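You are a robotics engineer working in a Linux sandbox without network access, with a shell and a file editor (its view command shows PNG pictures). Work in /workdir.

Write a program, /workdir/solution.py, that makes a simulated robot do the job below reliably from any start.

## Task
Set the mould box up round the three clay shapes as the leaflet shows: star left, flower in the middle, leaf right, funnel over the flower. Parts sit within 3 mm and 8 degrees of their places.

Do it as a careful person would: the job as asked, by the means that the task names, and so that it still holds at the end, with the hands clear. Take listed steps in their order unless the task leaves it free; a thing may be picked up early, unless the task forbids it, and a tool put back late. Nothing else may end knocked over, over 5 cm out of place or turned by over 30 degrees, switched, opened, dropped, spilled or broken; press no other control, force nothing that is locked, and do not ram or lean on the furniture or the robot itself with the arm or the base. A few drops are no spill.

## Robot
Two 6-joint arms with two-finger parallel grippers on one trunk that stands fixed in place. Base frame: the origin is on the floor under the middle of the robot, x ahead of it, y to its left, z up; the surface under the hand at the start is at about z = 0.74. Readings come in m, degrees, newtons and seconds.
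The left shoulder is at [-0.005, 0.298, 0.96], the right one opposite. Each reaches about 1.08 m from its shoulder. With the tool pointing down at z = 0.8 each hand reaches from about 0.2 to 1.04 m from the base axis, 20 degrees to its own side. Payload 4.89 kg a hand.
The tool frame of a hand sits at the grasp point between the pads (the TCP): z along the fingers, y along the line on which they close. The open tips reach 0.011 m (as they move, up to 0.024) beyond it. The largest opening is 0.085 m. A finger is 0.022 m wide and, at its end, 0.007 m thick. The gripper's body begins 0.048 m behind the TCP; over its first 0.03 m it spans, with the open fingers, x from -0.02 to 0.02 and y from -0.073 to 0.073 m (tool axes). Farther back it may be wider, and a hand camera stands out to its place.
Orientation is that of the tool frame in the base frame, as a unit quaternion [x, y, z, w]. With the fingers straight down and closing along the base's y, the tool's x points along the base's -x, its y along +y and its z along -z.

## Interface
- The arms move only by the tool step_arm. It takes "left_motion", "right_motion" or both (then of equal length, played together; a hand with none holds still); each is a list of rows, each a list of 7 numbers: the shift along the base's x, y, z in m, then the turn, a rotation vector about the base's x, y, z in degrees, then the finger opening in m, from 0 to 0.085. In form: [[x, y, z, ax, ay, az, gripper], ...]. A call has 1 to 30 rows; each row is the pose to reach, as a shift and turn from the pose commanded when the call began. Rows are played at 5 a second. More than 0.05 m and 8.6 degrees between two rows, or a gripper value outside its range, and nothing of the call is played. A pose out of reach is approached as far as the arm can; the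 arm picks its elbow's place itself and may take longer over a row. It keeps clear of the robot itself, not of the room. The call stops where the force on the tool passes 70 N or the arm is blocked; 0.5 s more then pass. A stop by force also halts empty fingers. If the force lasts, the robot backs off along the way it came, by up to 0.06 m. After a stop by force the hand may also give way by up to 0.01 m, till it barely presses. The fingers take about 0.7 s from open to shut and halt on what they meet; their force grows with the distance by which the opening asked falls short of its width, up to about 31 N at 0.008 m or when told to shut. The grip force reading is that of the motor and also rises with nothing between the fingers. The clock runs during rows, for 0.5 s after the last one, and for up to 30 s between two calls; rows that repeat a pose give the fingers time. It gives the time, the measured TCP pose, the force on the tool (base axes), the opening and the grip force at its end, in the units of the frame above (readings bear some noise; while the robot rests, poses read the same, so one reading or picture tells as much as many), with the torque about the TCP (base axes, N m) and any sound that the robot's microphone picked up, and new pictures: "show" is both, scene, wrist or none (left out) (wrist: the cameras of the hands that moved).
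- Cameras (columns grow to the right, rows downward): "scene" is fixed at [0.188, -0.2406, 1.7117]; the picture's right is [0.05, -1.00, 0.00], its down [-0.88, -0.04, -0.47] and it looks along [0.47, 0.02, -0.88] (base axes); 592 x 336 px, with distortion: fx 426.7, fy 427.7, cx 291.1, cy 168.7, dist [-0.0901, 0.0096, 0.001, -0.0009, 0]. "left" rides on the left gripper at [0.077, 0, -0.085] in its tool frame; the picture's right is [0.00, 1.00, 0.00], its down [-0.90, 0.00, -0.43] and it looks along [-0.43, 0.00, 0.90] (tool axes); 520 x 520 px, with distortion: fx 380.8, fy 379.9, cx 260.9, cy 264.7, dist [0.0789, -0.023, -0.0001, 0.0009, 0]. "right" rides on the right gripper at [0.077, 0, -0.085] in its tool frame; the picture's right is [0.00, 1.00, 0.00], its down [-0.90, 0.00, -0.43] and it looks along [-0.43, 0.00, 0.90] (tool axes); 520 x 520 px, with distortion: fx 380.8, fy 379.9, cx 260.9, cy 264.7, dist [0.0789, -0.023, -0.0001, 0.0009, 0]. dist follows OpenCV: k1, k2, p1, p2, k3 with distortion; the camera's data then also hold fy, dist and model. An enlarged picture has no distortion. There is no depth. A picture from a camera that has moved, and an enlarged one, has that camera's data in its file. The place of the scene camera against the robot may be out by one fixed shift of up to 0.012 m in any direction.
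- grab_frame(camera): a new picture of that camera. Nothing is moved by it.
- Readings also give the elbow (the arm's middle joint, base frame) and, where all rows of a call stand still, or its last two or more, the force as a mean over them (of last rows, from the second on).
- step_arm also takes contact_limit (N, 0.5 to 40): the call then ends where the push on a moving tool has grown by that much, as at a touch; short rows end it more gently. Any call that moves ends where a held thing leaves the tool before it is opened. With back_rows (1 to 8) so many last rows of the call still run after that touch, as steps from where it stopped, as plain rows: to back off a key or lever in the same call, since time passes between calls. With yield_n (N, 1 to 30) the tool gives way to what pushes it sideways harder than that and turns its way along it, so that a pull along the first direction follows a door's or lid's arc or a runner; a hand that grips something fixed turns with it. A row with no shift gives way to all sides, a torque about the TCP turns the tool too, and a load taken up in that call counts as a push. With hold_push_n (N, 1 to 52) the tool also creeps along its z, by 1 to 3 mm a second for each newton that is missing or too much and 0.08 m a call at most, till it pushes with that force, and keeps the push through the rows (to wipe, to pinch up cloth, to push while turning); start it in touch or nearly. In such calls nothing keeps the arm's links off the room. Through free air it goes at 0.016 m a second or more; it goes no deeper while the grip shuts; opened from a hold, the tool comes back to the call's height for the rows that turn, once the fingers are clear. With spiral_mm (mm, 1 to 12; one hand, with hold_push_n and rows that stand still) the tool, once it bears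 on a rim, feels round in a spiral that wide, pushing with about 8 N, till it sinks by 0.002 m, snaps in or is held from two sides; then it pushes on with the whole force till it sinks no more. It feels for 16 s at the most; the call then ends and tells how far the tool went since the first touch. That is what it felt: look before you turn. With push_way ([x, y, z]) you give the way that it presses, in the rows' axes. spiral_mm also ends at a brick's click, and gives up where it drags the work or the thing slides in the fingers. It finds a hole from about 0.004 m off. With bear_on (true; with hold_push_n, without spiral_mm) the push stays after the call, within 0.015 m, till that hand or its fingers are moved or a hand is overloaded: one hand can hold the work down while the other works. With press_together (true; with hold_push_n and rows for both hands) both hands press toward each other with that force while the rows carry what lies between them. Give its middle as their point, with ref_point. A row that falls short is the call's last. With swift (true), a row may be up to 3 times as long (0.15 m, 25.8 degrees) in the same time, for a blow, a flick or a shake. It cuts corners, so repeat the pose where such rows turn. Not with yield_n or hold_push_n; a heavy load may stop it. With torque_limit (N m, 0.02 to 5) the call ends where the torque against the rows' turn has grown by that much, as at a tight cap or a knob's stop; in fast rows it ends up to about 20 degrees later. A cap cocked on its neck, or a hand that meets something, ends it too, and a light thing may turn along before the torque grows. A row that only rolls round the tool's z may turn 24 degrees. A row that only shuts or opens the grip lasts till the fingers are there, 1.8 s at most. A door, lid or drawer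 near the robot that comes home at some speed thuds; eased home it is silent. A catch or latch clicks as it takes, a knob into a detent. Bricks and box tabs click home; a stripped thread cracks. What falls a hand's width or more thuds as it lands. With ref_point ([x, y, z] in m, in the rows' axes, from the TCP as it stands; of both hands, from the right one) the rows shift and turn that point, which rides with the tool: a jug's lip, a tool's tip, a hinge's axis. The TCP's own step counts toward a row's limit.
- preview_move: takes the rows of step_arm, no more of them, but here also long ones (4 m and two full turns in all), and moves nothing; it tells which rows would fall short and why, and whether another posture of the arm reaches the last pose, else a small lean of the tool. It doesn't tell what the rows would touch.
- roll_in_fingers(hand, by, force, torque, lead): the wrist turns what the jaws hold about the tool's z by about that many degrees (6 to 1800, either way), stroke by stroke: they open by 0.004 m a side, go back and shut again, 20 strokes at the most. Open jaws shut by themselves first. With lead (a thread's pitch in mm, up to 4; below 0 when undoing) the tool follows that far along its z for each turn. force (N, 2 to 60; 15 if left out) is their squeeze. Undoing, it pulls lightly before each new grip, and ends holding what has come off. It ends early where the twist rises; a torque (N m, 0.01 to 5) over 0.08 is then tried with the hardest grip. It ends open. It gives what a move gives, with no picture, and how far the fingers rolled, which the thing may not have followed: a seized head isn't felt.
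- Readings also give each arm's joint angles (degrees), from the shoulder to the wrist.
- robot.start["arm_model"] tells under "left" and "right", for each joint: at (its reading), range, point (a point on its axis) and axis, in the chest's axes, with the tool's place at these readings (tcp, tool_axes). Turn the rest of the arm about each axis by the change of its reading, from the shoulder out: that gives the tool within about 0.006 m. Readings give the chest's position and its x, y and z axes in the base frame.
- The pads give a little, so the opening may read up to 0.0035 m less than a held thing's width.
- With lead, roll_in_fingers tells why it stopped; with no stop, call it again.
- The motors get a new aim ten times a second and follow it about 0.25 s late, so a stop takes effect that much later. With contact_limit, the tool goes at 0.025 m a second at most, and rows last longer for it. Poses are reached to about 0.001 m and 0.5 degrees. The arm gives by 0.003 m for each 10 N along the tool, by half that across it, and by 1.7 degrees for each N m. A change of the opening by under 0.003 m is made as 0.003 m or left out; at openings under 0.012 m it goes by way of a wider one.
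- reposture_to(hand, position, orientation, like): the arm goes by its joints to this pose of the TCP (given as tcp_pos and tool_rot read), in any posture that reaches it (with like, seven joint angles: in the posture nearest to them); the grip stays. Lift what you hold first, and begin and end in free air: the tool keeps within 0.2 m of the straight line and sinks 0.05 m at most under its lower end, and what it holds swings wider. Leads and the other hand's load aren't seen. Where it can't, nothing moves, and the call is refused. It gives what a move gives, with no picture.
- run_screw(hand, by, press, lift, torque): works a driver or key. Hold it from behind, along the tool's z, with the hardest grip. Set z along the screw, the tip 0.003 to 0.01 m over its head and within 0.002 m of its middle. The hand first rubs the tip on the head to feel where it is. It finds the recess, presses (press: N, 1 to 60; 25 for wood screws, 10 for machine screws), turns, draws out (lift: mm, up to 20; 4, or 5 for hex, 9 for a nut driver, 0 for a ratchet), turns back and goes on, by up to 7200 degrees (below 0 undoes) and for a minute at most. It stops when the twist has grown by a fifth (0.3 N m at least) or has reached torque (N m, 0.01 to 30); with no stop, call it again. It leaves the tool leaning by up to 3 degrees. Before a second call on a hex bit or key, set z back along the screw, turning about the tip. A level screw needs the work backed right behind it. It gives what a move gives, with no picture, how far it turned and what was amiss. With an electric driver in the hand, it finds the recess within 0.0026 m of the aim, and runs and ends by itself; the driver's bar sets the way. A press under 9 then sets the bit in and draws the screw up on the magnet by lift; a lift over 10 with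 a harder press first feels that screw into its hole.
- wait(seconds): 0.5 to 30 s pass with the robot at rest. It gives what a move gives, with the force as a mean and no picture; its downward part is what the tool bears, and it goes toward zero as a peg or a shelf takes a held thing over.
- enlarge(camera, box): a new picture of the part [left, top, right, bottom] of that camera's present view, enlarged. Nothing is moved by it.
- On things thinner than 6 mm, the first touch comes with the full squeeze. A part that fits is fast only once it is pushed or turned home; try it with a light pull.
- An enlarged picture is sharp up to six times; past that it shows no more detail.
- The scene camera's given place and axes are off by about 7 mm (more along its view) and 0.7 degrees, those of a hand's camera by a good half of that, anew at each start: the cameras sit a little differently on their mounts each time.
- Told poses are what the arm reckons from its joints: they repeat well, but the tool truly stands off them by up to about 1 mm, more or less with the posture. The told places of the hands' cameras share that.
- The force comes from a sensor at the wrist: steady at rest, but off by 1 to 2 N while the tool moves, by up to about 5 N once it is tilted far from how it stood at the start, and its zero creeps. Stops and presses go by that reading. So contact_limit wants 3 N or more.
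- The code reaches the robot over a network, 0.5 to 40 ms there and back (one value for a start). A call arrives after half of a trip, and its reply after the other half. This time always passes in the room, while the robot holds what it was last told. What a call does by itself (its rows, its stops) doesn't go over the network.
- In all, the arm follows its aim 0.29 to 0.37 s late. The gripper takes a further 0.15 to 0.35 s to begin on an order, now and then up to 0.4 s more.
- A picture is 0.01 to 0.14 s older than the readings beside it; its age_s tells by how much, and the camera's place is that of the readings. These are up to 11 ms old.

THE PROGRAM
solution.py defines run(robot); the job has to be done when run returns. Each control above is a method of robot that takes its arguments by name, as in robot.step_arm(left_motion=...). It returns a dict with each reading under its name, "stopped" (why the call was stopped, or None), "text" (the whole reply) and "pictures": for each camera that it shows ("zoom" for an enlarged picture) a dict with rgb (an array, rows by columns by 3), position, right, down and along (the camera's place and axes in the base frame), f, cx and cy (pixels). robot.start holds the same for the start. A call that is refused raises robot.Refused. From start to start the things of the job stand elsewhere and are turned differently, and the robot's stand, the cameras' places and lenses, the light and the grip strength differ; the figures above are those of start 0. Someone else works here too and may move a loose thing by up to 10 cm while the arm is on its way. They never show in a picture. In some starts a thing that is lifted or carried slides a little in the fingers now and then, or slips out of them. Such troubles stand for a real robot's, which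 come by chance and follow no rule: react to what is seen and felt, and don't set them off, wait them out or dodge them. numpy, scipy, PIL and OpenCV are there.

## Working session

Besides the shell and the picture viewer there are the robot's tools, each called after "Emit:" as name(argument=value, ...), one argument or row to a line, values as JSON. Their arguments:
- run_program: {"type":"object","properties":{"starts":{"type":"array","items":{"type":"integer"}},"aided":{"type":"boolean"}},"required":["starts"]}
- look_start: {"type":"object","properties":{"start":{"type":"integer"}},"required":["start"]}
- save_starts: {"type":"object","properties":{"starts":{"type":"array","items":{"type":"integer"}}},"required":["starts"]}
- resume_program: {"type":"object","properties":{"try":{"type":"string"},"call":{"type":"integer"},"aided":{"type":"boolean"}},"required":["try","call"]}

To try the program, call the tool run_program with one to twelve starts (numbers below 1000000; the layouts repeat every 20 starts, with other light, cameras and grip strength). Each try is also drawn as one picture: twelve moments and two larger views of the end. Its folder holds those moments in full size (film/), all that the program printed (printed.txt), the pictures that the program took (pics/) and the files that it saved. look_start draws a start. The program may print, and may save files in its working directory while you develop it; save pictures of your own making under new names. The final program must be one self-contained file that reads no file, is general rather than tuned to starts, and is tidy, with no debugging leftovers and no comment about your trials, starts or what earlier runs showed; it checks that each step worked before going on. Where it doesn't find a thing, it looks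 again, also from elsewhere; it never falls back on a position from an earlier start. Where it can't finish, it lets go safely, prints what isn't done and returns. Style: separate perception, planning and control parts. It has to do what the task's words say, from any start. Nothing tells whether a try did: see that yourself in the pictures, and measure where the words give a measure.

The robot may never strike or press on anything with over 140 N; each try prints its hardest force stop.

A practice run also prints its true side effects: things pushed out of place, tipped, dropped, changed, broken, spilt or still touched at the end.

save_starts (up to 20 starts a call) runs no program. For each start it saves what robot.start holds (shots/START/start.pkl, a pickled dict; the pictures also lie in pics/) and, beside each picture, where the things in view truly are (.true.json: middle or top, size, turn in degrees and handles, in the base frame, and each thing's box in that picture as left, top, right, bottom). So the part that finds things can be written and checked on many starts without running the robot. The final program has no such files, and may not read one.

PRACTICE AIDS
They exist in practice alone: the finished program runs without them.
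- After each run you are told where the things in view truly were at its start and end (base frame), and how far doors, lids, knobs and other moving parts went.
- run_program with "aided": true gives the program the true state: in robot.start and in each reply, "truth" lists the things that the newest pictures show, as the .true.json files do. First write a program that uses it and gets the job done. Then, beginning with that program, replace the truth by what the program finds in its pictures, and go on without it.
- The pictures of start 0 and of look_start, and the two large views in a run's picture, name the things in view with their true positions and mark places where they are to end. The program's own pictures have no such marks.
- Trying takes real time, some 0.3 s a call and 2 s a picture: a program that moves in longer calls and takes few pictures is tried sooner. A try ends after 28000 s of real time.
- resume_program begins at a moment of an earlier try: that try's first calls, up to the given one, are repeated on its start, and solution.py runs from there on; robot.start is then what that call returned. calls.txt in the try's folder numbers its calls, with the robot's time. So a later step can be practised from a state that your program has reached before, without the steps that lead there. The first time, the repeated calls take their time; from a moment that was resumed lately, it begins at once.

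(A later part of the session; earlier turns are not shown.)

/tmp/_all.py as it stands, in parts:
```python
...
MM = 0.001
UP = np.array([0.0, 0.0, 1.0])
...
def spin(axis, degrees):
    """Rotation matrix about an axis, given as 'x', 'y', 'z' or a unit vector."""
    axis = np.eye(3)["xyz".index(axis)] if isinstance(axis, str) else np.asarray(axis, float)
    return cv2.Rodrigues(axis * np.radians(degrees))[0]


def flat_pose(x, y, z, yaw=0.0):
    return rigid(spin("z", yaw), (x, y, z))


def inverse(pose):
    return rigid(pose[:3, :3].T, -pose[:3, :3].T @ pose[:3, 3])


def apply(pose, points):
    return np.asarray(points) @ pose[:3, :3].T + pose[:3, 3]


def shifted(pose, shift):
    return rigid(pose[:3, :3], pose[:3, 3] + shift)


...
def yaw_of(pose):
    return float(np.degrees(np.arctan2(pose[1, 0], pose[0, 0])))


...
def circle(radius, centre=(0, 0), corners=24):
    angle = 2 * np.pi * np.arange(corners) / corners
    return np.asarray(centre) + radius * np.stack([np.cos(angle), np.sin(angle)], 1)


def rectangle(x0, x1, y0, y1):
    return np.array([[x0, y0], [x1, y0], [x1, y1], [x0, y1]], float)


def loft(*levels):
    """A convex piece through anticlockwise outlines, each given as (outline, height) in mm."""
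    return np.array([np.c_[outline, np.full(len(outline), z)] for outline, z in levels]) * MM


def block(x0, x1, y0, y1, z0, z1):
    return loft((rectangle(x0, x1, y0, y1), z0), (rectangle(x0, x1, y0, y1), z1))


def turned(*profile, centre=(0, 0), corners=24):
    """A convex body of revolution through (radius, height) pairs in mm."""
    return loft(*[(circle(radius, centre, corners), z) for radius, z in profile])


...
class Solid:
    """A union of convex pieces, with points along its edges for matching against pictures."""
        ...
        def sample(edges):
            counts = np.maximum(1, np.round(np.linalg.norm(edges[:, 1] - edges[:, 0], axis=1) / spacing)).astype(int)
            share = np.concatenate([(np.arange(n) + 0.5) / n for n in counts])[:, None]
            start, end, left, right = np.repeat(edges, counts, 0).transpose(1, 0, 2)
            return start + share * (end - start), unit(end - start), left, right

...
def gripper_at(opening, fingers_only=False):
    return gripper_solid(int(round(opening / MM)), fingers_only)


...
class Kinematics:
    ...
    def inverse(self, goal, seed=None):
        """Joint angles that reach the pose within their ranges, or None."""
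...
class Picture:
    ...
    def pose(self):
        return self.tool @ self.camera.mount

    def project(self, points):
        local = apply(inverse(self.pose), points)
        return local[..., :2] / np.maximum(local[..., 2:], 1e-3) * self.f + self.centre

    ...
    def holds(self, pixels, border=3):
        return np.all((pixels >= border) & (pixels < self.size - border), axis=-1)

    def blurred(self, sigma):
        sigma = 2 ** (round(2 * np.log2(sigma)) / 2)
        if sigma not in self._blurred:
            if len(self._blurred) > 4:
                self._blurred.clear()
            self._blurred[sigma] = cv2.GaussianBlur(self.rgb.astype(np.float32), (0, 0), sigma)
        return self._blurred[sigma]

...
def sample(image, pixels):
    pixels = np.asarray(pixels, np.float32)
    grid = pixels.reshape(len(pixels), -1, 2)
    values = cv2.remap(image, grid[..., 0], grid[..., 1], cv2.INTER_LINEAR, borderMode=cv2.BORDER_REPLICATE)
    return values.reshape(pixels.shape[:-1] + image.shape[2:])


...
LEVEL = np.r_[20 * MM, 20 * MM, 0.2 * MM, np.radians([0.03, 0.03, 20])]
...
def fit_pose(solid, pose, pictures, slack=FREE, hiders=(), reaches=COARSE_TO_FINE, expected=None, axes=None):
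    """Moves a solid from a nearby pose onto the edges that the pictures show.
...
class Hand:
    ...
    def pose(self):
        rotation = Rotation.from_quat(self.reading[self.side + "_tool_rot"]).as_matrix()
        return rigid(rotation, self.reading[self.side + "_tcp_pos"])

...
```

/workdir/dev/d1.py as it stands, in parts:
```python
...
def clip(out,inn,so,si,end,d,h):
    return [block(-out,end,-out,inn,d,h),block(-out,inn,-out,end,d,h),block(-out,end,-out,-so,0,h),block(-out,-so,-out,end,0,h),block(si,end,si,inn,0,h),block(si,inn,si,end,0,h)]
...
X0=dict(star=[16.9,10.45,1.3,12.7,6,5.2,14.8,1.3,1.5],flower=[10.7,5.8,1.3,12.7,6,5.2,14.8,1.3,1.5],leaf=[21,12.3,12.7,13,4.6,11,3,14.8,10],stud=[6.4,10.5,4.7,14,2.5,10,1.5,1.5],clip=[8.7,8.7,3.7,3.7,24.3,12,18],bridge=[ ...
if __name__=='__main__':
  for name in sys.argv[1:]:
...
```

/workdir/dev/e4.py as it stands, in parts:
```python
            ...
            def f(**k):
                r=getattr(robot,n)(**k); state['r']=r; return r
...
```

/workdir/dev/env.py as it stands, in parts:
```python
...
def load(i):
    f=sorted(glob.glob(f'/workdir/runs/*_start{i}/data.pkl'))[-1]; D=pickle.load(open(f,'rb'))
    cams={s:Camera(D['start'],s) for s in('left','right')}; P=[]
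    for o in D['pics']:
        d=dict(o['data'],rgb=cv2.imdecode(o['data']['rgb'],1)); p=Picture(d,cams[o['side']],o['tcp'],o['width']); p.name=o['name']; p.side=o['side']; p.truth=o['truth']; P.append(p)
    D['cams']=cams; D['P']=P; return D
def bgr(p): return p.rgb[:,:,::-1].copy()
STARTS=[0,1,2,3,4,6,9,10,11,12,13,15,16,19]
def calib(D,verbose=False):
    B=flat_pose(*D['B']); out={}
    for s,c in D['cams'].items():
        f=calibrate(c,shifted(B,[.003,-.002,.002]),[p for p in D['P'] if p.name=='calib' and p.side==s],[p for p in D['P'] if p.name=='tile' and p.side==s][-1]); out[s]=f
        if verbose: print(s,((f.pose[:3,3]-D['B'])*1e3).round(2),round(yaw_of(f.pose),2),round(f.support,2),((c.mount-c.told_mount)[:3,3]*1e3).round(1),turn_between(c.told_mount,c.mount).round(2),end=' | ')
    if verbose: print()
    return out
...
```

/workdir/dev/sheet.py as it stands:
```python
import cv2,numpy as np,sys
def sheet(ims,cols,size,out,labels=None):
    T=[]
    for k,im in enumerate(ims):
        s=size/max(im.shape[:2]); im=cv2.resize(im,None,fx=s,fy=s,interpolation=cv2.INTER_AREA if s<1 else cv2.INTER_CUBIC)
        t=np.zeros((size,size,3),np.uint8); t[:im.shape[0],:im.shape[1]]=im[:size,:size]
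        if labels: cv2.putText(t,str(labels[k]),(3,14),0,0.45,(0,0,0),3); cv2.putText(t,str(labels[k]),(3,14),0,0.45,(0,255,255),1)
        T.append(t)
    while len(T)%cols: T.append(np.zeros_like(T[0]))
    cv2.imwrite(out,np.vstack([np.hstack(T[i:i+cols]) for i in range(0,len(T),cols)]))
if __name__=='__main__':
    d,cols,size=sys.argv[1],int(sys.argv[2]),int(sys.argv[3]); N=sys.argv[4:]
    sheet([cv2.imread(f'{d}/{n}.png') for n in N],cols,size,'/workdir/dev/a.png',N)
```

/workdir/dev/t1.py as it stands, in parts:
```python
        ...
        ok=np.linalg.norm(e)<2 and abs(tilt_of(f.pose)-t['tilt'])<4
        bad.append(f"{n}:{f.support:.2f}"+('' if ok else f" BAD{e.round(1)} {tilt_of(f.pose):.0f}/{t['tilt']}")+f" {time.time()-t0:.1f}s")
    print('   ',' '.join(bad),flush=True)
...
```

View /workdir/dev/a.png

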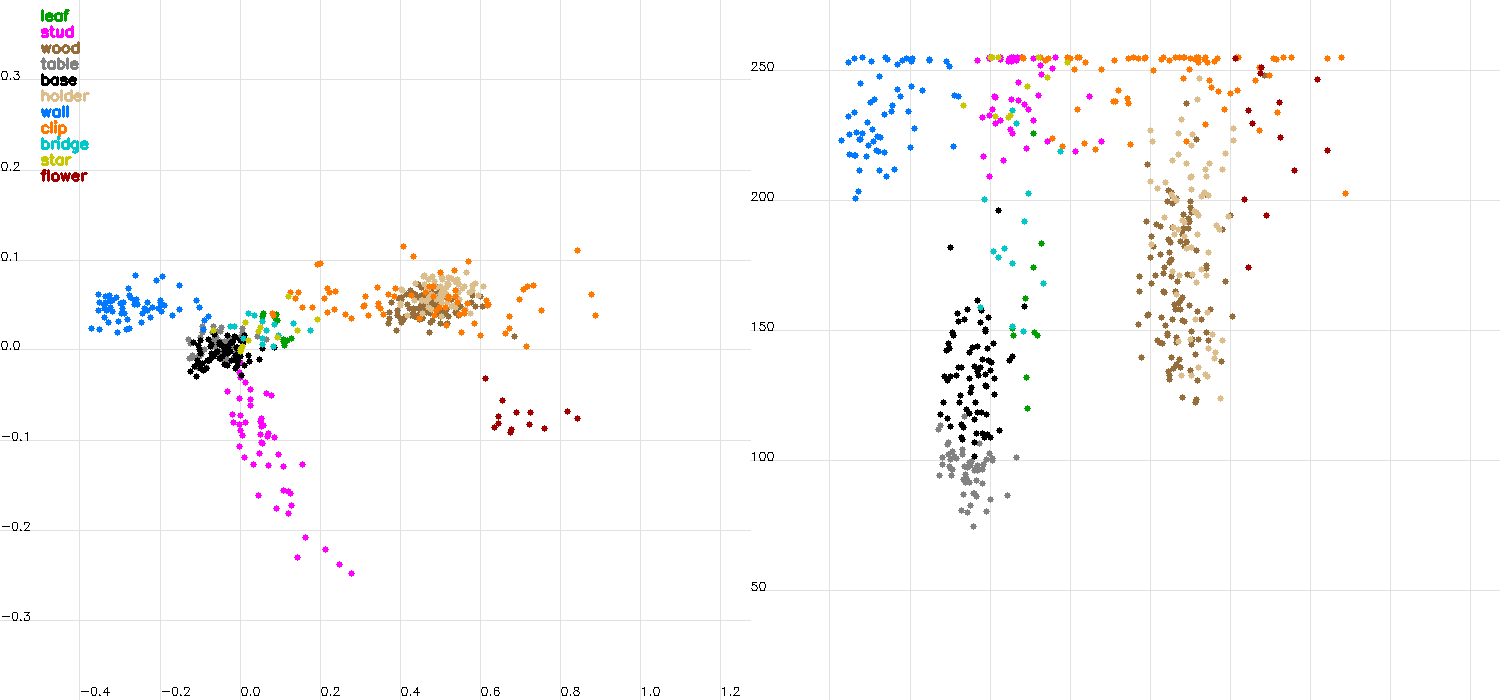

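```bash
cd /workdir/dev; cat > f1.py <<'E'
from env import *
FX={'shape':([-.115,-.2,.764],25,85,12),'stud':([-.115,0,.764],15,50,12),'rack':([-.012,.22,.766],100,30,14),'board':([-.01,0,.752],150,380,12)}
R={k:[] for k in FX}
for i in STARTS[:6]:
    D=load(i); F=calib(D); B=np.r_[D['B'][:2],0]
    P=[p for p in D['P'] if p.name in('tile','survey')]
    for k,(c,a,b,h) in FX.items():
        best=None
        for da in(-3,-2,-1,0,1,2,3):
          for db in(-5,-2.5,0,2.5,5):
            S=Solid([block(-a-da,a+da,-b-db,b+db,-h,0)],6*MM); f=fit_pose(S,flat_pose(*(B+c)),P,np.r_[5*MM,5*MM,1*MM,1e-4,1e-4,.01],reaches=np.array([4,2,1.5])*MM)
            if best is None or f.support>best[0]: best=(f.support,a+da,b+db,*((f.pose[:3,3]-B)*1e3))
        R[k].append(best)
    if i==0:
        L=np.array([[.16,-.21,.74],[.16,.21,.74],[.257,.21,1.005],[.257,-.21,1.005],[.354,-.21,.74]])+B; ims=[]
        for p in P[:2]+[p for p in D['P'] if p.name=='calib'][:1]:
            im=bgr(p); u=p.project(np.vstack([np.linspace(L[k],L[(k+1)%5],40) for k in range(5)]))
            for q in u: cv2.circle(im,tuple(np.clip(q,-999,999).astype(int).tolist()),1,(0,0,255),-1)
            ims.append(im)
        d=D['start']['pictures']['scene']; im=d['rgb'][:,:,::-1].copy(); Rm=np.stack([d['right'],d['down'],d['along']],1)
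        q=(np.vstack([np.linspace(L[k],L[(k+1)%5],40) for k in range(5)])-d['position'])@Rm; 
        for q in cv2.projectPoints(q,np.zeros(3),np.zeros(3),np.array([[d['f'],0,d['cx']],[0,d['f'],d['cy']],[0,0,1]]),np.array(d['dist']))[0][:,0]: cv2.circle(im,tuple(q.astype(int).tolist()),1,(0,0,255),-1)
        sheet(ims[:2]+[im],3,520,'a.png')
for k in R: print(k,np.median(R[k],0).round(2))
E
python3 f1.py; python3 -c "
import json
for t in json.load(open('/workdir/shots/0/pics/000_scene.true.json'))['things'][15:]: print(t)
print({k:v for k,v in json.load(open('/workdir/shots/0/pics/000_scene.true.json')).items() if k!='things'})" | cut -c1-900
```

```text
shape [   0.84   25.     85.   -115.26 -199.97  763.83]
stud [   0.61   13.5    50.   -118.36   -0.06  763.48]
rack [  0.5  102.5   30.   -12.69 220.27 765.56]
board [  0.83 150.   380.   -10.13  -0.04 750.8 ]
{'name': 'black mould base', 'centre': [0.678, -0.13, 0.763], 'size': [0.19, 0.134, 0.022], 'yaw': -90.0, 'tilt': 0, 'foot_top_z': [0.752, 0.774], 'box': [208, 148, 289, 203]}
{'time_s': 0.0}
```

View /workdir/dev/a.png

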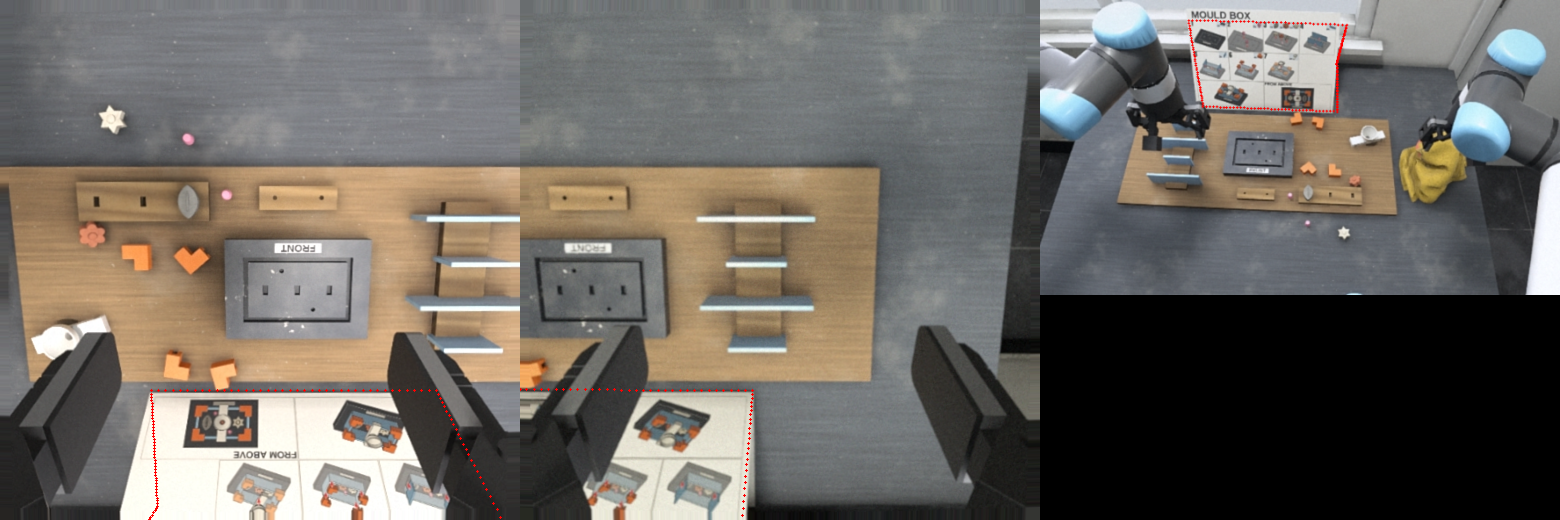

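```bash
cd /workdir; cat > src/02_kit.py <<'E'
# =============================================================================================
# Models of the kit. Sizes are in mm. The base's frame lies in the middle of its top, with x
# from the FRONT label to the back and y to the left; every part's z is up once it is in place.
# =============================================================================================

HALF_TURNS = (0, 180)
SOCKET_Y = {"star": 42, "flower": 0, "leaf": -42}
HOLES = ((-26, -21), (26, 21))
WALL_X, WALL_Y, GROOVE_DEPTH, WALL_HEIGHT = 40.5, 68, 12, 52
BASE_HEIGHT, BOARD_HEIGHT = 22 * MM, 12 * MM


class Site:
    """A place to grip a part: the jaws close along the axis and must cover some of each patch."""

    def __init__(self, axis, width, patches, cost=0.0):
        self.axis, self.width, self.cost = np.asarray(axis, float), width * MM, cost
        self.patches = [np.asarray(patch, float) * MM for patch in patches]


@dataclass(eq=False)
class Kind:
    """A sort of part: its looks, the ways to grip it, and where it goes on the base."""
    name: str
    colour: str
    solid: Solid
    turns: tuple                # turns about z (degrees) that leave it the same
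    sites: list
    places: list                # poses in the base's frame
    entry: float                # how far it sinks from meeting its seat to sitting in it
    look_alikes: tuple = ()     # turns about z that change nothing but the way its peg lies


def place(x, y, z=0.0, yaw=0.0):
    return flat_pose(x * MM, y * MM, z * MM, yaw)


def patch(xs, ys, zs):
    """Points 1 mm apart over a line or a face, given by a value or a (low, high) pair per axis."""
    spans = [np.arange(span[0] + 0.5, span[1]) if np.ndim(span) else [span] for span in (xs, ys, zs)]
    return np.array(list(itertools.product(*spans)), float)


def rim_site(heading, width, ridges, heights, cost=0.0):
    """A level grip on upright ridges that lie the given distances beside the part's axis."""
    frame = spin("z", heading)
    return Site(frame[:, 0], width, [patch(0, ridge, heights) @ frame.T for ridge in ridges], cost)


PEG = loft((rectangle(-4.9, 4.9, -1.9, 1.9), -10.5), (rectangle(-6, 6, -3, 3), -9), (rectangle(-6, 6, -3, 3), 0.5))
PEG_SOLID = Solid([PEG], 1 * MM)


def clay_shape(name, colour, outlines, ornament, grips, look_alikes):
    pieces = [loft((outline, 0.4), (outline, 12.1)) for outline in outlines] + [ornament, PEG]
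    sites = [rim_site(heading, width, ridges, (1, 12), cost) for heading, width, ridges, cost in grips]
    sites += [rim_site(90, 6, (-4, 4), (-9, 0)), rim_site(0, 12, (-2, 2), (-9, 0), 1.0)]
    return Kind(name, colour, Solid(pieces, 1.2 * MM), HALF_TURNS, sites, [place(0, SOCKET_Y[name])],
                10.5 * MM, look_alikes)


BOSS = turned((6, 11.6), (5, 14.5), (2.5, 15.3))


def make_star():
    ray = np.array([[0, 0], [9.05, -5.22], [16.9, 0], [9.05, 5.22]])
    rays = [ray @ spin("z", 60 * k)[:2, :2].T for k in range(6)]
    grips = [(30 + 60 * k, 30.2, (-8.6, 8.6), 0) for k in range(3)] + [(60 * k, 34.6, (0,), 2.5) for k in range(3)]
    return clay_shape("star", "pale", rays, BOSS, grips, (60, 120))


def make_flower():
    petals = [circle(5.8, 10.7 * spin("z", 30 + 60 * k)[:2, 0], 18) for k in range(6)]
    grips = [(60 * k, 30.2, (-5.4, 5.4), 0) for k in range(3)] + [(30 + 60 * k, 33, (0,), 1.5) for k in range(3)]
    return clay_shape("flower", "brown", petals + [circle(10, corners=6)], BOSS, grips, (60, 120))


def make_leaf():
    along = np.linspace(-21, 21, 15)[:-1]
    arc = np.c_[along, 11.7 - np.sqrt(24.05 ** 2 - along ** 2)]
    rib = circle(1, corners=12)
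    return clay_shape("leaf", "pale", [np.vstack([arc, -arc])], loft((rib * [12.2, 4.6], 11.6), (rib * [10.6, 2.2], 14.6)),
                      [(90, 25, (0,), 0), (0, 42, (0,), 2.0)], ())


def make_stud():
    pieces = [turned((6.4, 0), (6.4, 10.1), (4.5, 14.1)), turned((1.2, -10), (2.6, -8), (2.6, 0), corners=16)]
    sites = [rim_site(heading, width, (0,), heights) for heading in range(0, 180, 15)
             for width, heights in ((12.8, (0, 10)), (5.2, (-8, 0)))]
    return Kind("stud", "pink", Solid(pieces, 0.8 * MM), tuple(range(0, 360, 15)), sites,
                [place(*hole) for hole in HOLES], 10 * MM)


def make_wall(name, length, places, entry):
    half = length / 2
    sheet = loft((rectangle(-half + 1, half - 1, -2, 2), 0), (rectangle(-half, half, -3, 3), 2),
                 (rectangle(-half, half, -3, 3), WALL_HEIGHT))
    sites = [Site((0, 1, 0), 6, [patch(x + side, 0, (WALL_HEIGHT - 16, WALL_HEIGHT)) for side in (-7, 7)], abs(x) / 15)
             for x in (0, -20, 20)]
    sites += [Site(UP, WALL_HEIGHT, [patch(x + side, (-3, 3), WALL_HEIGHT / 2) for side in (-6, 6)], abs(x) / 30)
              for x in (0, -25, 25)]
    sites += [Site((0, 1, 0), 6, [patch(side, 0, (0, 16)) for side in (-7, 7)])]
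    return Kind(name, "blue", Solid([sheet], 2 * MM), HALF_TURNS, sites, places, entry)


def make_clip():
    out, slot, end = 8.8, 3.5, 24.1
    pieces = [block(-out, end, -out, out, 12, 17.8), block(-out, out, -out, end, 12, 17.8),
              block(-out, end, -out, -slot, 0, 17.8), block(-out, -slot, -out, end, 0, 17.8),
              block(slot, end, slot, out, 0, 17.8), block(slot, out, slot, end, 0, 17.8)]
    z = WALL_HEIGHT - GROOVE_DEPTH - 12
    corners = ((-1, -1, 0), (1, 1, 180), (1, -1, 90), (-1, 1, 270))
    middle = (end - out) / 2
    sites = [Site((0, 1, 0), 2 * out, [patch(along, 0, (6, 18)) for along in (15, 22)]),
             Site((1, 0, 0), 2 * out, [patch(0, along, (6, 18)) for along in (15, 22)]),
             Site((1, 0, 0), end + out, [patch(middle, side, (9, 18)) for side in (-6, 6)], 0.5),
             Site((0, 1, 0), end + out, [patch(side, middle, (9, 18)) for side in (-6, 6)], 0.5),
             Site(UP, 18, [patch((12, 24), side, 9) for side in (-6, 6)]),
             Site(UP, 18, [patch(side, (12, 24), 9) for side in (-6, 6)])]
    return Kind("clip", "orange", Solid(pieces), (0,), sites,
                [place(x * WALL_X, y * WALL_Y, z, yaw) for x, y, yaw in corners], 12 * MM)


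def make_bridge():
    pieces = [block(-51, 51, -12, 12, 8, 14), block(-37, 37, -12, 12, 0, 14), block(44, 51, -12, 12, 0, 14),
              block(-51, -44, -12, 12, 0, 14), turned((9.4, 14), (23, 32), (23, 42), corners=36)]
    sites = [rim_site(heading, 46, (0,), (32, 42)) for heading in range(0, 180, 30)]
    sites += [Site((0, 1, 0), 24, [patch(x + side, 0, (0, 14)) for side in (-6, 6)], 1.5) for x in (-40, 0, 40)]
    return Kind("bridge", "pale", Solid(pieces, 2 * MM, drawn=[(circle(21.3, corners=36), 42)]), HALF_TURNS,
                sites, [place(0, 0, WALL_HEIGHT - GROOVE_DEPTH - 8)], 8 * MM)


def make_base():
    x, y = WALL_X + 3.35, WALL_Y + 3.35
    pieces = [block(-67, 67, -95, 95, -22, -GROOVE_DEPTH), block(6.65 - x, x - 6.65, 6.65 - y, y - 6.65, -22, 0),
              block(x, 67, -95, 95, -22, 0), block(-67, -x, -95, 95, -22, 0),
              block(-67, 67, y, 95, -22, 0), block(-67, 67, -95, -y, -22, 0)]
    drawn = [rectangle(-6.4, 6.4, at - 3.4, at + 3.4) for at in SOCKET_Y.values()]
    drawn += [circle(2.8, hole, 12) for hole in HOLES] + [LABEL]
    return Solid(pieces, 2.5 * MM, drawn=[(outline, 0) for outline in drawn])


LABEL = rectangle(-62.2, -50, -30.2, 30.2)
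BASE = make_base()
STUD, STAR, FLOWER, LEAF, CLIP, BRIDGE = make_stud(), make_star(), make_flower(), make_leaf(), make_clip(), make_bridge()
LONG_WALL = make_wall("long wall", 142, [place(x, 0, -GROOVE_DEPTH, 90) for x in (WALL_X, -WALL_X)], GROOVE_DEPTH * MM)
SHORT_WALL = make_wall("short wall", 74, [place(0, y, -GROOVE_DEPTH) for y in (WALL_Y, -WALL_Y)], WALL_HEIGHT * MM)
SHAPES, WALLS = (STAR, FLOWER, LEAF), (LONG_WALL, SHORT_WALL)
LEAFLET_STEPS = ((STUD,), SHAPES, (LONG_WALL,), (SHORT_WALL,), (CLIP,), (BRIDGE,))
KINDS = [kind for step in LEAFLET_STEPS for kind in step]

# The kit's wooden board, in a frame in the middle of its top: the plate, the holders for the shapes
# and the studs and the rack for the walls. The room behind it, where the leaflet leans, is kept out of.
BOARD = Solid([block(-150, 150, -380, 380, -12, 0), block(-130, -80, -285, -115, 0, 12),
               block(-125, -95, -50, 50, 0, 12), block(-105, 100, 190, 250, 0, 14)], 4 * MM)
SHAPE_SLOTS = [place(-105, y, 12) for y in (-140, -200, -260)]
TABLE = Solid([block(-600, 400, -900, 900, -60, -12)], 200 * MM)
BEHIND_BOARD = Solid([loft((rectangle(166, 500, -450, 450), -12), (rectangle(325, 500, -450, 450), 260))], 10 * MM)
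E
cat > src/07_colours.py <<'E'
# =============================================================================================
# Perception: finding things by their colours
# =============================================================================================

TABLE_HEIGHT = 0.74
CELL = 2 * MM


def outline_mask(picture, solid, pose, grow=0):
    """The pixels that a solid covers."""
    mask = np.zeros(picture.rgb.shape[:2], np.uint8)
    for piece in solid.pieces:
        corners = apply(pose, piece)
        corners = corners[apply(inverse(picture.pose), corners)[:, 2] > 0.01]
        if len(corners) > 2:
            cv2.fillConvexPoly(mask, cv2.convexHull(np.round(picture.project(corners)).astype(np.int32)), 1)
    return cv2.dilate(mask, np.ones((2 * grow + 1,) * 2, np.uint8)) > 0


def colour_masks(picture):
    """Which pixels have the colour of each sort of thing, and under "free" those that show the room."""
    def tones(rgb):
        red, green, blue = np.log(np.moveaxis(rgb, -1, 0) + 8.0)
        return red - blue, green - (red + blue) / 2, rgb.max(-1)

    def wooden(warmth, greenness):
        return (warmth > 0.3) & (warmth < 0.8) & (greenness > 0) & (greenness < 0.15)

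    small = cv2.medianBlur(cv2.resize(picture.rgb, None, fx=0.25, fy=0.25, interpolation=cv2.INTER_AREA), 25)
    ground_warmth, ground_greenness, ground_value = tones(cv2.resize(small, tuple(picture.size)).astype(np.float32))
    warmth, greenness, value = tones(picture.blurred(0.7))
    neutral = (warmth > -0.05) & (warmth < 0.27) & (np.abs(greenness) < 0.07)
    return {"free": ~outline_mask(picture, gripper_at(picture.opening, fingers_only=True), picture.tool, 4),
            "wood": wooden(warmth, greenness),
            "label": (np.abs(warmth) < 0.27) & (value > 1.25 * ground_value),
            "blue": (warmth < -0.17) & (greenness > 0.015) & (value > 1.05 * np.minimum(ground_value, 90)),
            "pink": (greenness < -0.07) & (warmth < 0.5) & (value > 90),
            "brown": (warmth > 0.5) & (greenness < -0.02 - 0.04 * (warmth - 0.5)),
            "orange": (warmth > 0.66) & (warmth + value / 250 > 1.55) & (greenness > -0.03) & (greenness < 0.25),
            "pale": neutral & (value > ground_value * np.where(wooden(ground_warmth, ground_greenness), 0.7, 1.22)),
            "cloth": (warmth > 0.6) & (greenness > 0.27)}


class Plan:
    """A level grid on which pictures vote for what lies in each cell."""

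    def __init__(self, frame, x0, x1, y0, y1):
        cells = np.stack(np.meshgrid(np.arange(x0, x1, CELL), np.arange(y0, y1, CELL), [0.0], indexing="ij"), -1)
        self.points = apply(frame, cells[:, :, 0])

    def votes(self, pictures, shown, usable, lift=0.0):
        """The share of the pictures that see a cell which show the mask there, and their number."""
        ayes, voters = np.zeros((2,) + self.points.shape[:2], np.float32)
        for picture, mask, free in zip(pictures, shown, usable):
            pixels = picture.project(self.points + lift * UP)
            sees = sample(free.astype(np.float32), pixels) * picture.holds(pixels, 8)
            ayes += sees * sample(mask.astype(np.float32), pixels)
            voters += sees
        return ayes / np.maximum(voters, 0.5), voters

    def patches(self, mask, thinnest):
        """The cells of each connected patch of the mask, largest first, without thin strands."""
        disc = cv2.getStructuringElement(cv2.MORPH_ELLIPSE, (int(thinnest / CELL) | 1,) * 2)
        count, labels = cv2.connectedComponents(cv2.morphologyEx(mask.astype(np.uint8), cv2.MORPH_OPEN, disc))
        return sorted((labels == k for k in range(1, count)), key=lambda cells: -cells.sum())

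    def rectangle_round(self, cells):
        """The pose of the rectangle round the cells, with y along its length, and its two sizes."""
        (x, y), sizes, yaw = cv2.minAreaRect(self.points[cells][:, :2].astype(np.float32) / MM)
        yaw += 90 * (sizes[0] > sizes[1])
        return flat_pose(x * MM, y * MM, self.points[0, 0, 2], (yaw + 90) % 180 - 90), np.sort(sizes) * MM


def find_board_and_base(pictures):
    """Rough poses of the board and of the base on it, or None."""
    masks = [colour_masks(picture) for picture in pictures]
    free = [mask["free"] for mask in masks]
    plan = Plan(flat_pose(0, 0, TABLE_HEIGHT + BOARD_HEIGHT), 0.2, 1.2, -0.8, 0.8)
    wood = plan.patches(plan.votes(pictures, [mask["wood"] for mask in masks], free)[0] > 0.45, 6 * MM)
    if not wood:
        return None
    board, sizes = plan.rectangle_round(np.any([cells for cells in wood if cells.sum() > wood[0].sum() / 8], 0))
    if np.abs(sizes - np.ptp(BOARD.corners, axis=0)[:2]).max() > 0.03:
        return None
    base = find_base(pictures, board)
    return None if base is None else (board, base)


def find_base(pictures, board):
    """The base's rough pose: a rectangle on the board that is not wood, with its label in front."""
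    masks = [colour_masks(picture) for picture in pictures]
    free = [mask["free"] for mask in masks]
    plan = Plan(shifted(board, BASE_HEIGHT * UP), -0.16, 0.16, -0.37, 0.37)
    other = plan.votes(pictures, [~mask["wood"] for mask in masks], free)[0]
    white = plan.votes(pictures, [mask["label"] for mask in masks], free)[0]
    for cells in plan.patches(other > 0.6, 70 * MM):
        pose, sizes = plan.rectangle_round(cells)
        if np.abs(sizes - np.ptp(BASE.corners, axis=0)[:2]).max() < 0.035:
            x, y, _ = np.moveaxis(apply(inverse(pose), plan.points), -1, 0)
            front, back = (white[(np.abs(x - side * 0.056) < 0.012) & (np.abs(y) < 0.03)].mean() for side in (-1, 1))
            return pose @ flat_pose(0, 0, 0, 180 * (back > front + 0.1))
    return None


def find_clutter(pictures, board):
    """Heaps of cloth beside the board, as solids in the robot's frame."""
    masks = [colour_masks(picture) for picture in pictures]
    plan = Plan(board, -0.4, 0.2, -0.75, 0.75)
    cloth = plan.votes(pictures, [mask["cloth"] for mask in masks], [mask["free"] for mask in masks])[0]
    heaps = []
    for cells in plan.patches(cloth > 0.6, 25 * MM):
        foot = cv2.approxPolyDP(cv2.convexHull(plan.points[cells][:, :2].astype(np.float32) / MM), 4, True)[:, 0]
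        floor = (board[2, 3] - BOARD_HEIGHT) / MM
        top = (foot + foot.mean(0)) / 2
        heaps.append(Solid([loft((foot, floor), (foot, floor + 25), (top, floor + 140))], 10 * MM))
    return heaps


@dataclass
class Spot:
    """A patch of a part's colour."""
    point: np.ndarray
    length: float
    weight: float


def find_spots(colour, pictures, board, known):
    """Places where the pictures agree on the colour, apart from the known (solid, pose) pairs."""
    masks = [colour_masks(picture) for picture in pictures]
    shown = [mask[colour] for mask in masks]
    free = [mask["free"] & ~np.any([outline_mask(picture, *thing, grow=2) for thing in known], 0)
            for mask, picture in zip(masks, pictures)]
    plan = Plan(board, -0.36, 0.165, -0.48, 0.48)
    lifts = np.array([-2, 8, 18, 28, 38, 50]) * MM
    layers = []
    for lift in lifts:
        share, voters = plan.votes(pictures, shown, free, lift)
        layers.append(cv2.GaussianBlur(share * np.minimum(voters / 1.9, 1), (0, 0), 1.2))
    layers, spots = np.array(layers), []
    for cells in plan.patches(layers.max(0) > 0.4, 5 * MM):
        weights = np.maximum(layers[:, cells] - 0.3, 0) ** 2
        point = weights.sum(0) @ plan.points[cells] / weights.sum() + UP * (weights.sum(1) @ lifts) / weights.sum()
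        spots.append(Spot(point, plan.rectangle_round(cells)[1][1], float(weights.max(0).sum())))
    return sorted(spots, key=lambda spot: -spot.weight)
E
cd dev; cat > t2.py <<'E'
from env import *
sys.path.insert(0,'/workdir/dev'); import json
def truth_all(D):
    out=[]
    for p in D['P']:
        for t in p.truth or []:
            if 'yaw' in t and not any(o['name']==t['name'] and np.linalg.norm(np.subtract(o['centre'],t['centre']))<.005 for o in out): out.append(t)
        if p.name.startswith('close') and 'wall' not in p.name: break
    return out
COL=dict(star='pale',leaf='pale',bridge='pale',flower='brown',stud='pink',clip='orange',wall='blue')
if __name__=='__main__':
  for i in STARTS:
    D=load(i); S=[p for p in D['P'] if p.name=='survey']; t0=time.time(); r=find_board_and_base(S)
    if r is None: print(i,'NO BOARD'); continue
    board,base=r; print(i,((board[:3,3]-D['B'])*1e3).round(0),round(yaw_of(board),1),((base[:3,3]-D['B'])*1e3).round(0),round(yaw_of(base),1),end=' ')
    F=calib(D); P=[p for p in D['P'] if p.name in('survey','tile')]; base=F['right'].pose
    f=fit_pose(BOARD,board,P,LEVEL,reaches=np.array([10,6,3,2])*MM); board=f.pose; print(((board[:3,3]-D['B'])*1e3).round(1),round(f.support,2),len(find_clutter(P,board)),end=' ')
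    T=truth_all(D)
    for col in('blue','pink','orange','brown','pale'):
        sp=find_spots(col,P,board,[(BEHIND_BOARD,board)]+([(BASE,base)] if col=='pale' else [])); ts=[t for t in T if COL.get(t['name'].split()[-1])==col]; s=''
        for q in sp:
            t=min(T,key=lambda t:np.linalg.norm(q.point-t['centre'])); e=np.linalg.norm(q.point-t['centre'])
            s+=f" {e*1e3:.0f}" if t in ts and e<.02 else f" X{t['name'].split()[-1][:3]}{e*1e3:.0f}w{q.weight:.0f}"
        miss=[t['name'] for t in ts if not any(np.linalg.norm(q.point-t['centre'])<.02 for q in sp)]
        print('|',col[:2]+s,'MISS' if miss else '',*miss,end='')
    print(f' {time.time()-t0:.1f}s')
E
python3 t2.py
```

```text
0 [ -3.  -2. -22.] -0.2 [ 1. -2.  0.] -0.2 [-10.    0.  -22.7] 0.74 0 | bl 14 Xwal49w10 Xwal59w3 3 10 MISS long blue wall| pi 6 0 | or 13 11 7 6 Xflo164w2 Xflo149w0 Xflo167w0 Xflo153w0 | br 7 | pa 4 9 17 Xwal14w36 Xwal24w19 Xwal14w9 Xwal41w4 Xwal62w2 Xwal34w2 Xwal39w2 Xflo130w1 Xwal9w0 Xbri79w0  3.1s
1 [ -6.   1. -22.] 0.0 [-3. -2.  0.] 0.0 [-10.4   0.5 -22.3] 0.73 1 | bl 10 Xwal28w59 Xwal43w7 11 Xwal44w1 MISS long blue wall long blue wall| pi 14 | or Xcli23w53 15 14 5 Xcli43w0 MISS orange corner clip| br 6 | pa 1 17 11 Xwal38w14 Xwal16w5 Xwal30w5 Xwal37w3 Xwal48w3 Xcli63w3 Xwal21w2 Xwal45w2 Xwal34w0 Xwal72w0 Xwal17w0 Xwal67w0 Xwal21w0 Xwal68w0 Xwal16w0  2.9s
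2 [ -2.   2. -22.] -0.3 [6. 4. 0.] -0.3 [ -9.5  -0.2 -22.6] 0.73 1 | bl Xwal24w198 10 10 Xwal33w29 MISS long blue wall long blue wall| pi 7 1 | or 11 14 9 8 Xcli45w1 Xcli55w0 | br 15 | pa 12 9 14 Xwal28w1 Xwal58w1 Xwal37w1 Xwal18w0 Xwal25w0 Xwal70w0  2.9s
3 [-16.  -4. -22.] 0.0 [-5. -1.  0.] 0.0 [-10.   -0.3 -22.7] 0.84 2 | bl 10 8 Xwal30w51 6 MISS long blue wall| pi 5 2 | or 10 12 11 13 Xcli53w1 13 12 | br 19 Xbri174w6 | pa 2 16 13 Xbri138w6 Xcli53w3 Xwal35w1 Xwal48w0 Xcli67w0 Xbri113w0 Xbri123w0  2.9s
4 [-12.  -3. -22.] 0.0 [-1. -1.  0.] 0.0 [-10.2   0.2 -22.8] 0.82 1 | bl Xwal28w156 10 15 Xwal42w37 MISS long blue wall long blue wall| pi 6 1 | or 15 13 7 6 Xflo75w16 Xflo144w2 | br 7 | pa 4 18 13 Xbri121w16 Xflo41w15 Xwal44w6 Xwal41w3 Xwal23w2 Xflo47w1 Xwal9w0 Xwal35w0  3.0s
6 [ -7.  -2. -22.] 0.4 [-0. -1.  0.] 0.4 [-10.7   0.6 -22.9] 0.79 1 | bl 9 14 3 3 | pi 9 6 | or 17 16 13 6 Xbri144w0 | br 20 Xbri126w5 | pa 2 Xsta20w56 9 MISS cream clay star 3.1s
9 [ -9.   1. -22.] -0.3 [ 2. -3.  0.] -0.3 [-10.1  -0.2 -22.7] 0.79 1 | bl 8 14 8 5 | pi 1 1 | or 8 18 14 13 18 Xbri151w0 | br 8 Xbri133w5 | pa 11 10 Xlea22w42 Xwal38w26 Xwal62w9 Xwal13w3 Xwal35w2 Xwal71w1 Xwal31w1 Xwal21w1 MISS grey clay leaf 3.2s
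10 [-10.   4. -22.] 0.0 [-3.  2.  0.] 0.0 [-11.7  -0.2 -23.2] 0.73 2 | bl Xwal21w78 10 5 13 Xwal58w1 Xwal30w0 Xwal49w0 MISS long blue wall| pi 5 7 | or 19 14 7 10 Xcli63w1 Xbri193w0 | br 15 Xbri174w8 | pa 2 10 20 Xwal41w18 Xbri81w15 Xwal74w11 Xwal74w4 Xwal68w0 Xstu51w0  3.2s
11 [-10.  -2. -22.] 0.2 [0. 2. 0.] 0.2 [-10.2  -2.1 -22.5] 0.62 2 | bl 17 9 10 6 | pi 1 1 | or 17 5 9 15 16 12 | br 18 Xbri132w7 | pa 2 13 6 Xcli2w3 Xcli58w2 Xwal45w2 Xcli111w0  3.1s
12 [ -9.   0. -22.] 0.0 [ 1. -6.  0.] -1.3 [ -9.7  -0.7 -22.2] 0.78 1 | bl 10 10 Xwal33w18 7 MISS long blue wall| pi 1 1 | or 15 12 16 Xbri182w4 12 Xcli52w2 Xflo143w1 13 Xflo157w0 Xflo162w0 Xcli63w0 Xbri174w0 Xflo142w0 Xflo167w0 Xflo151w0 Xflo156w0 | br 8 Xbri173w9 | pa 6 5 19 Xbri105w18 Xflo107w1 Xstu50w0 Xwal47w0  3.2s
13 [ -0.  -2. -22.] 0.0 [ 1. -0.  0.] 0.0 [ -1.9   0.4 -22.4] 0.26 2 | bl 9 10 Xwal25w51 4 MISS long blue wall| pi 5 3 | or 9 10 8 5 Xbri168w1 Xflo167w0 Xbri178w0 Xbri154w0 | br 13 Xbri160w5 | pa 5 20 Xbri116w44 9 Xbri92w2 Xwal88w1 Xcli38w1 Xbri76w0 Xflo139w0 Xwal44w0 Xwal29w0  3.1s
15 [ -7.   0. -22.] 0.0 [-0. -1.  0.] 0.0 [-10.   -0.5 -22.5] 0.69 2 | bl 12 12 6 Xwal56w3 Xwal41w1 MISS long blue wall| pi 1 7 | or 16 18 Xflo123w16 12 16 Xcli60w0 18 Xflo126w0 | br 8 | pa 7 9 16 Xwal72w0 Xwal42w0 Xwal41w0 Xwal20w0 Xwal43w0  3.0s
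16 [ -7.   7. -22.] 0.0 [-1.  1.  0.] 0.0 [-10.4   1.3 -22.6] 0.67 2 | bl 10 8 15 5 | pi 12 13 | or 19 11 14 14 Xflo173w1 17 16 Xflo157w0 Xcli28w0 | br 9 Xbri175w54 | pa 6 10 17 Xbri107w2 Xwal74w1 Xcli28w1 Xwal59w0  3.0s
19 [ -9.  -3. -22.] 0.3 [ 3. -3.  0.] 0.3 [-10.3   0.  -22.2] 0.74 1 | bl 13 9 5 7 | pi 3 1 | or Xflo167w39 15 12 14 Xbri132w10 Xbri168w7 11 Xbri154w2 Xbri142w1 Xflo159w1 Xcli60w0 Xbri137w0 Xbri116w0 Xbri133w0 | br Xflo22w93 Xbri134w6 MISS brown clay flower| pa 19 10 15 Xwal45w3 Xcli83w1 Xwal52w1 Xwal51w1 Xbri133w0 Xstu15w0 Xbri122w0 Xbri118w0  3.0s
```

```bash
cd /workdir/dev; cat > v2.py <<'E'
from env import *
C=dict(blue=(255,100,0),pink=(255,0,255),brown=(0,0,200),orange=(0,140,255),pale=(255,255,255),cloth=(0,255,0))
def paint(p):
    m=colour_masks(p); im=bgr(p)//3
    for k,c in C.items(): im[m[k]&m['free']]=c
    return im
if __name__=='__main__':
    ims=[]
    for i,ks in((1,(1,6,7,14)),(19,(0,7,14,15))):
        D=load(i); calib(D); P=D['P']; idx=[k for k,p in enumerate(P) if p.name in('survey','tile')]
        for k in (idx[0],idx[3],idx[5]): ims.append(paint(P[k]))
    sheet(ims,3,480,'a.png')
E
python3 v2.py
```

```text
(no output)
```

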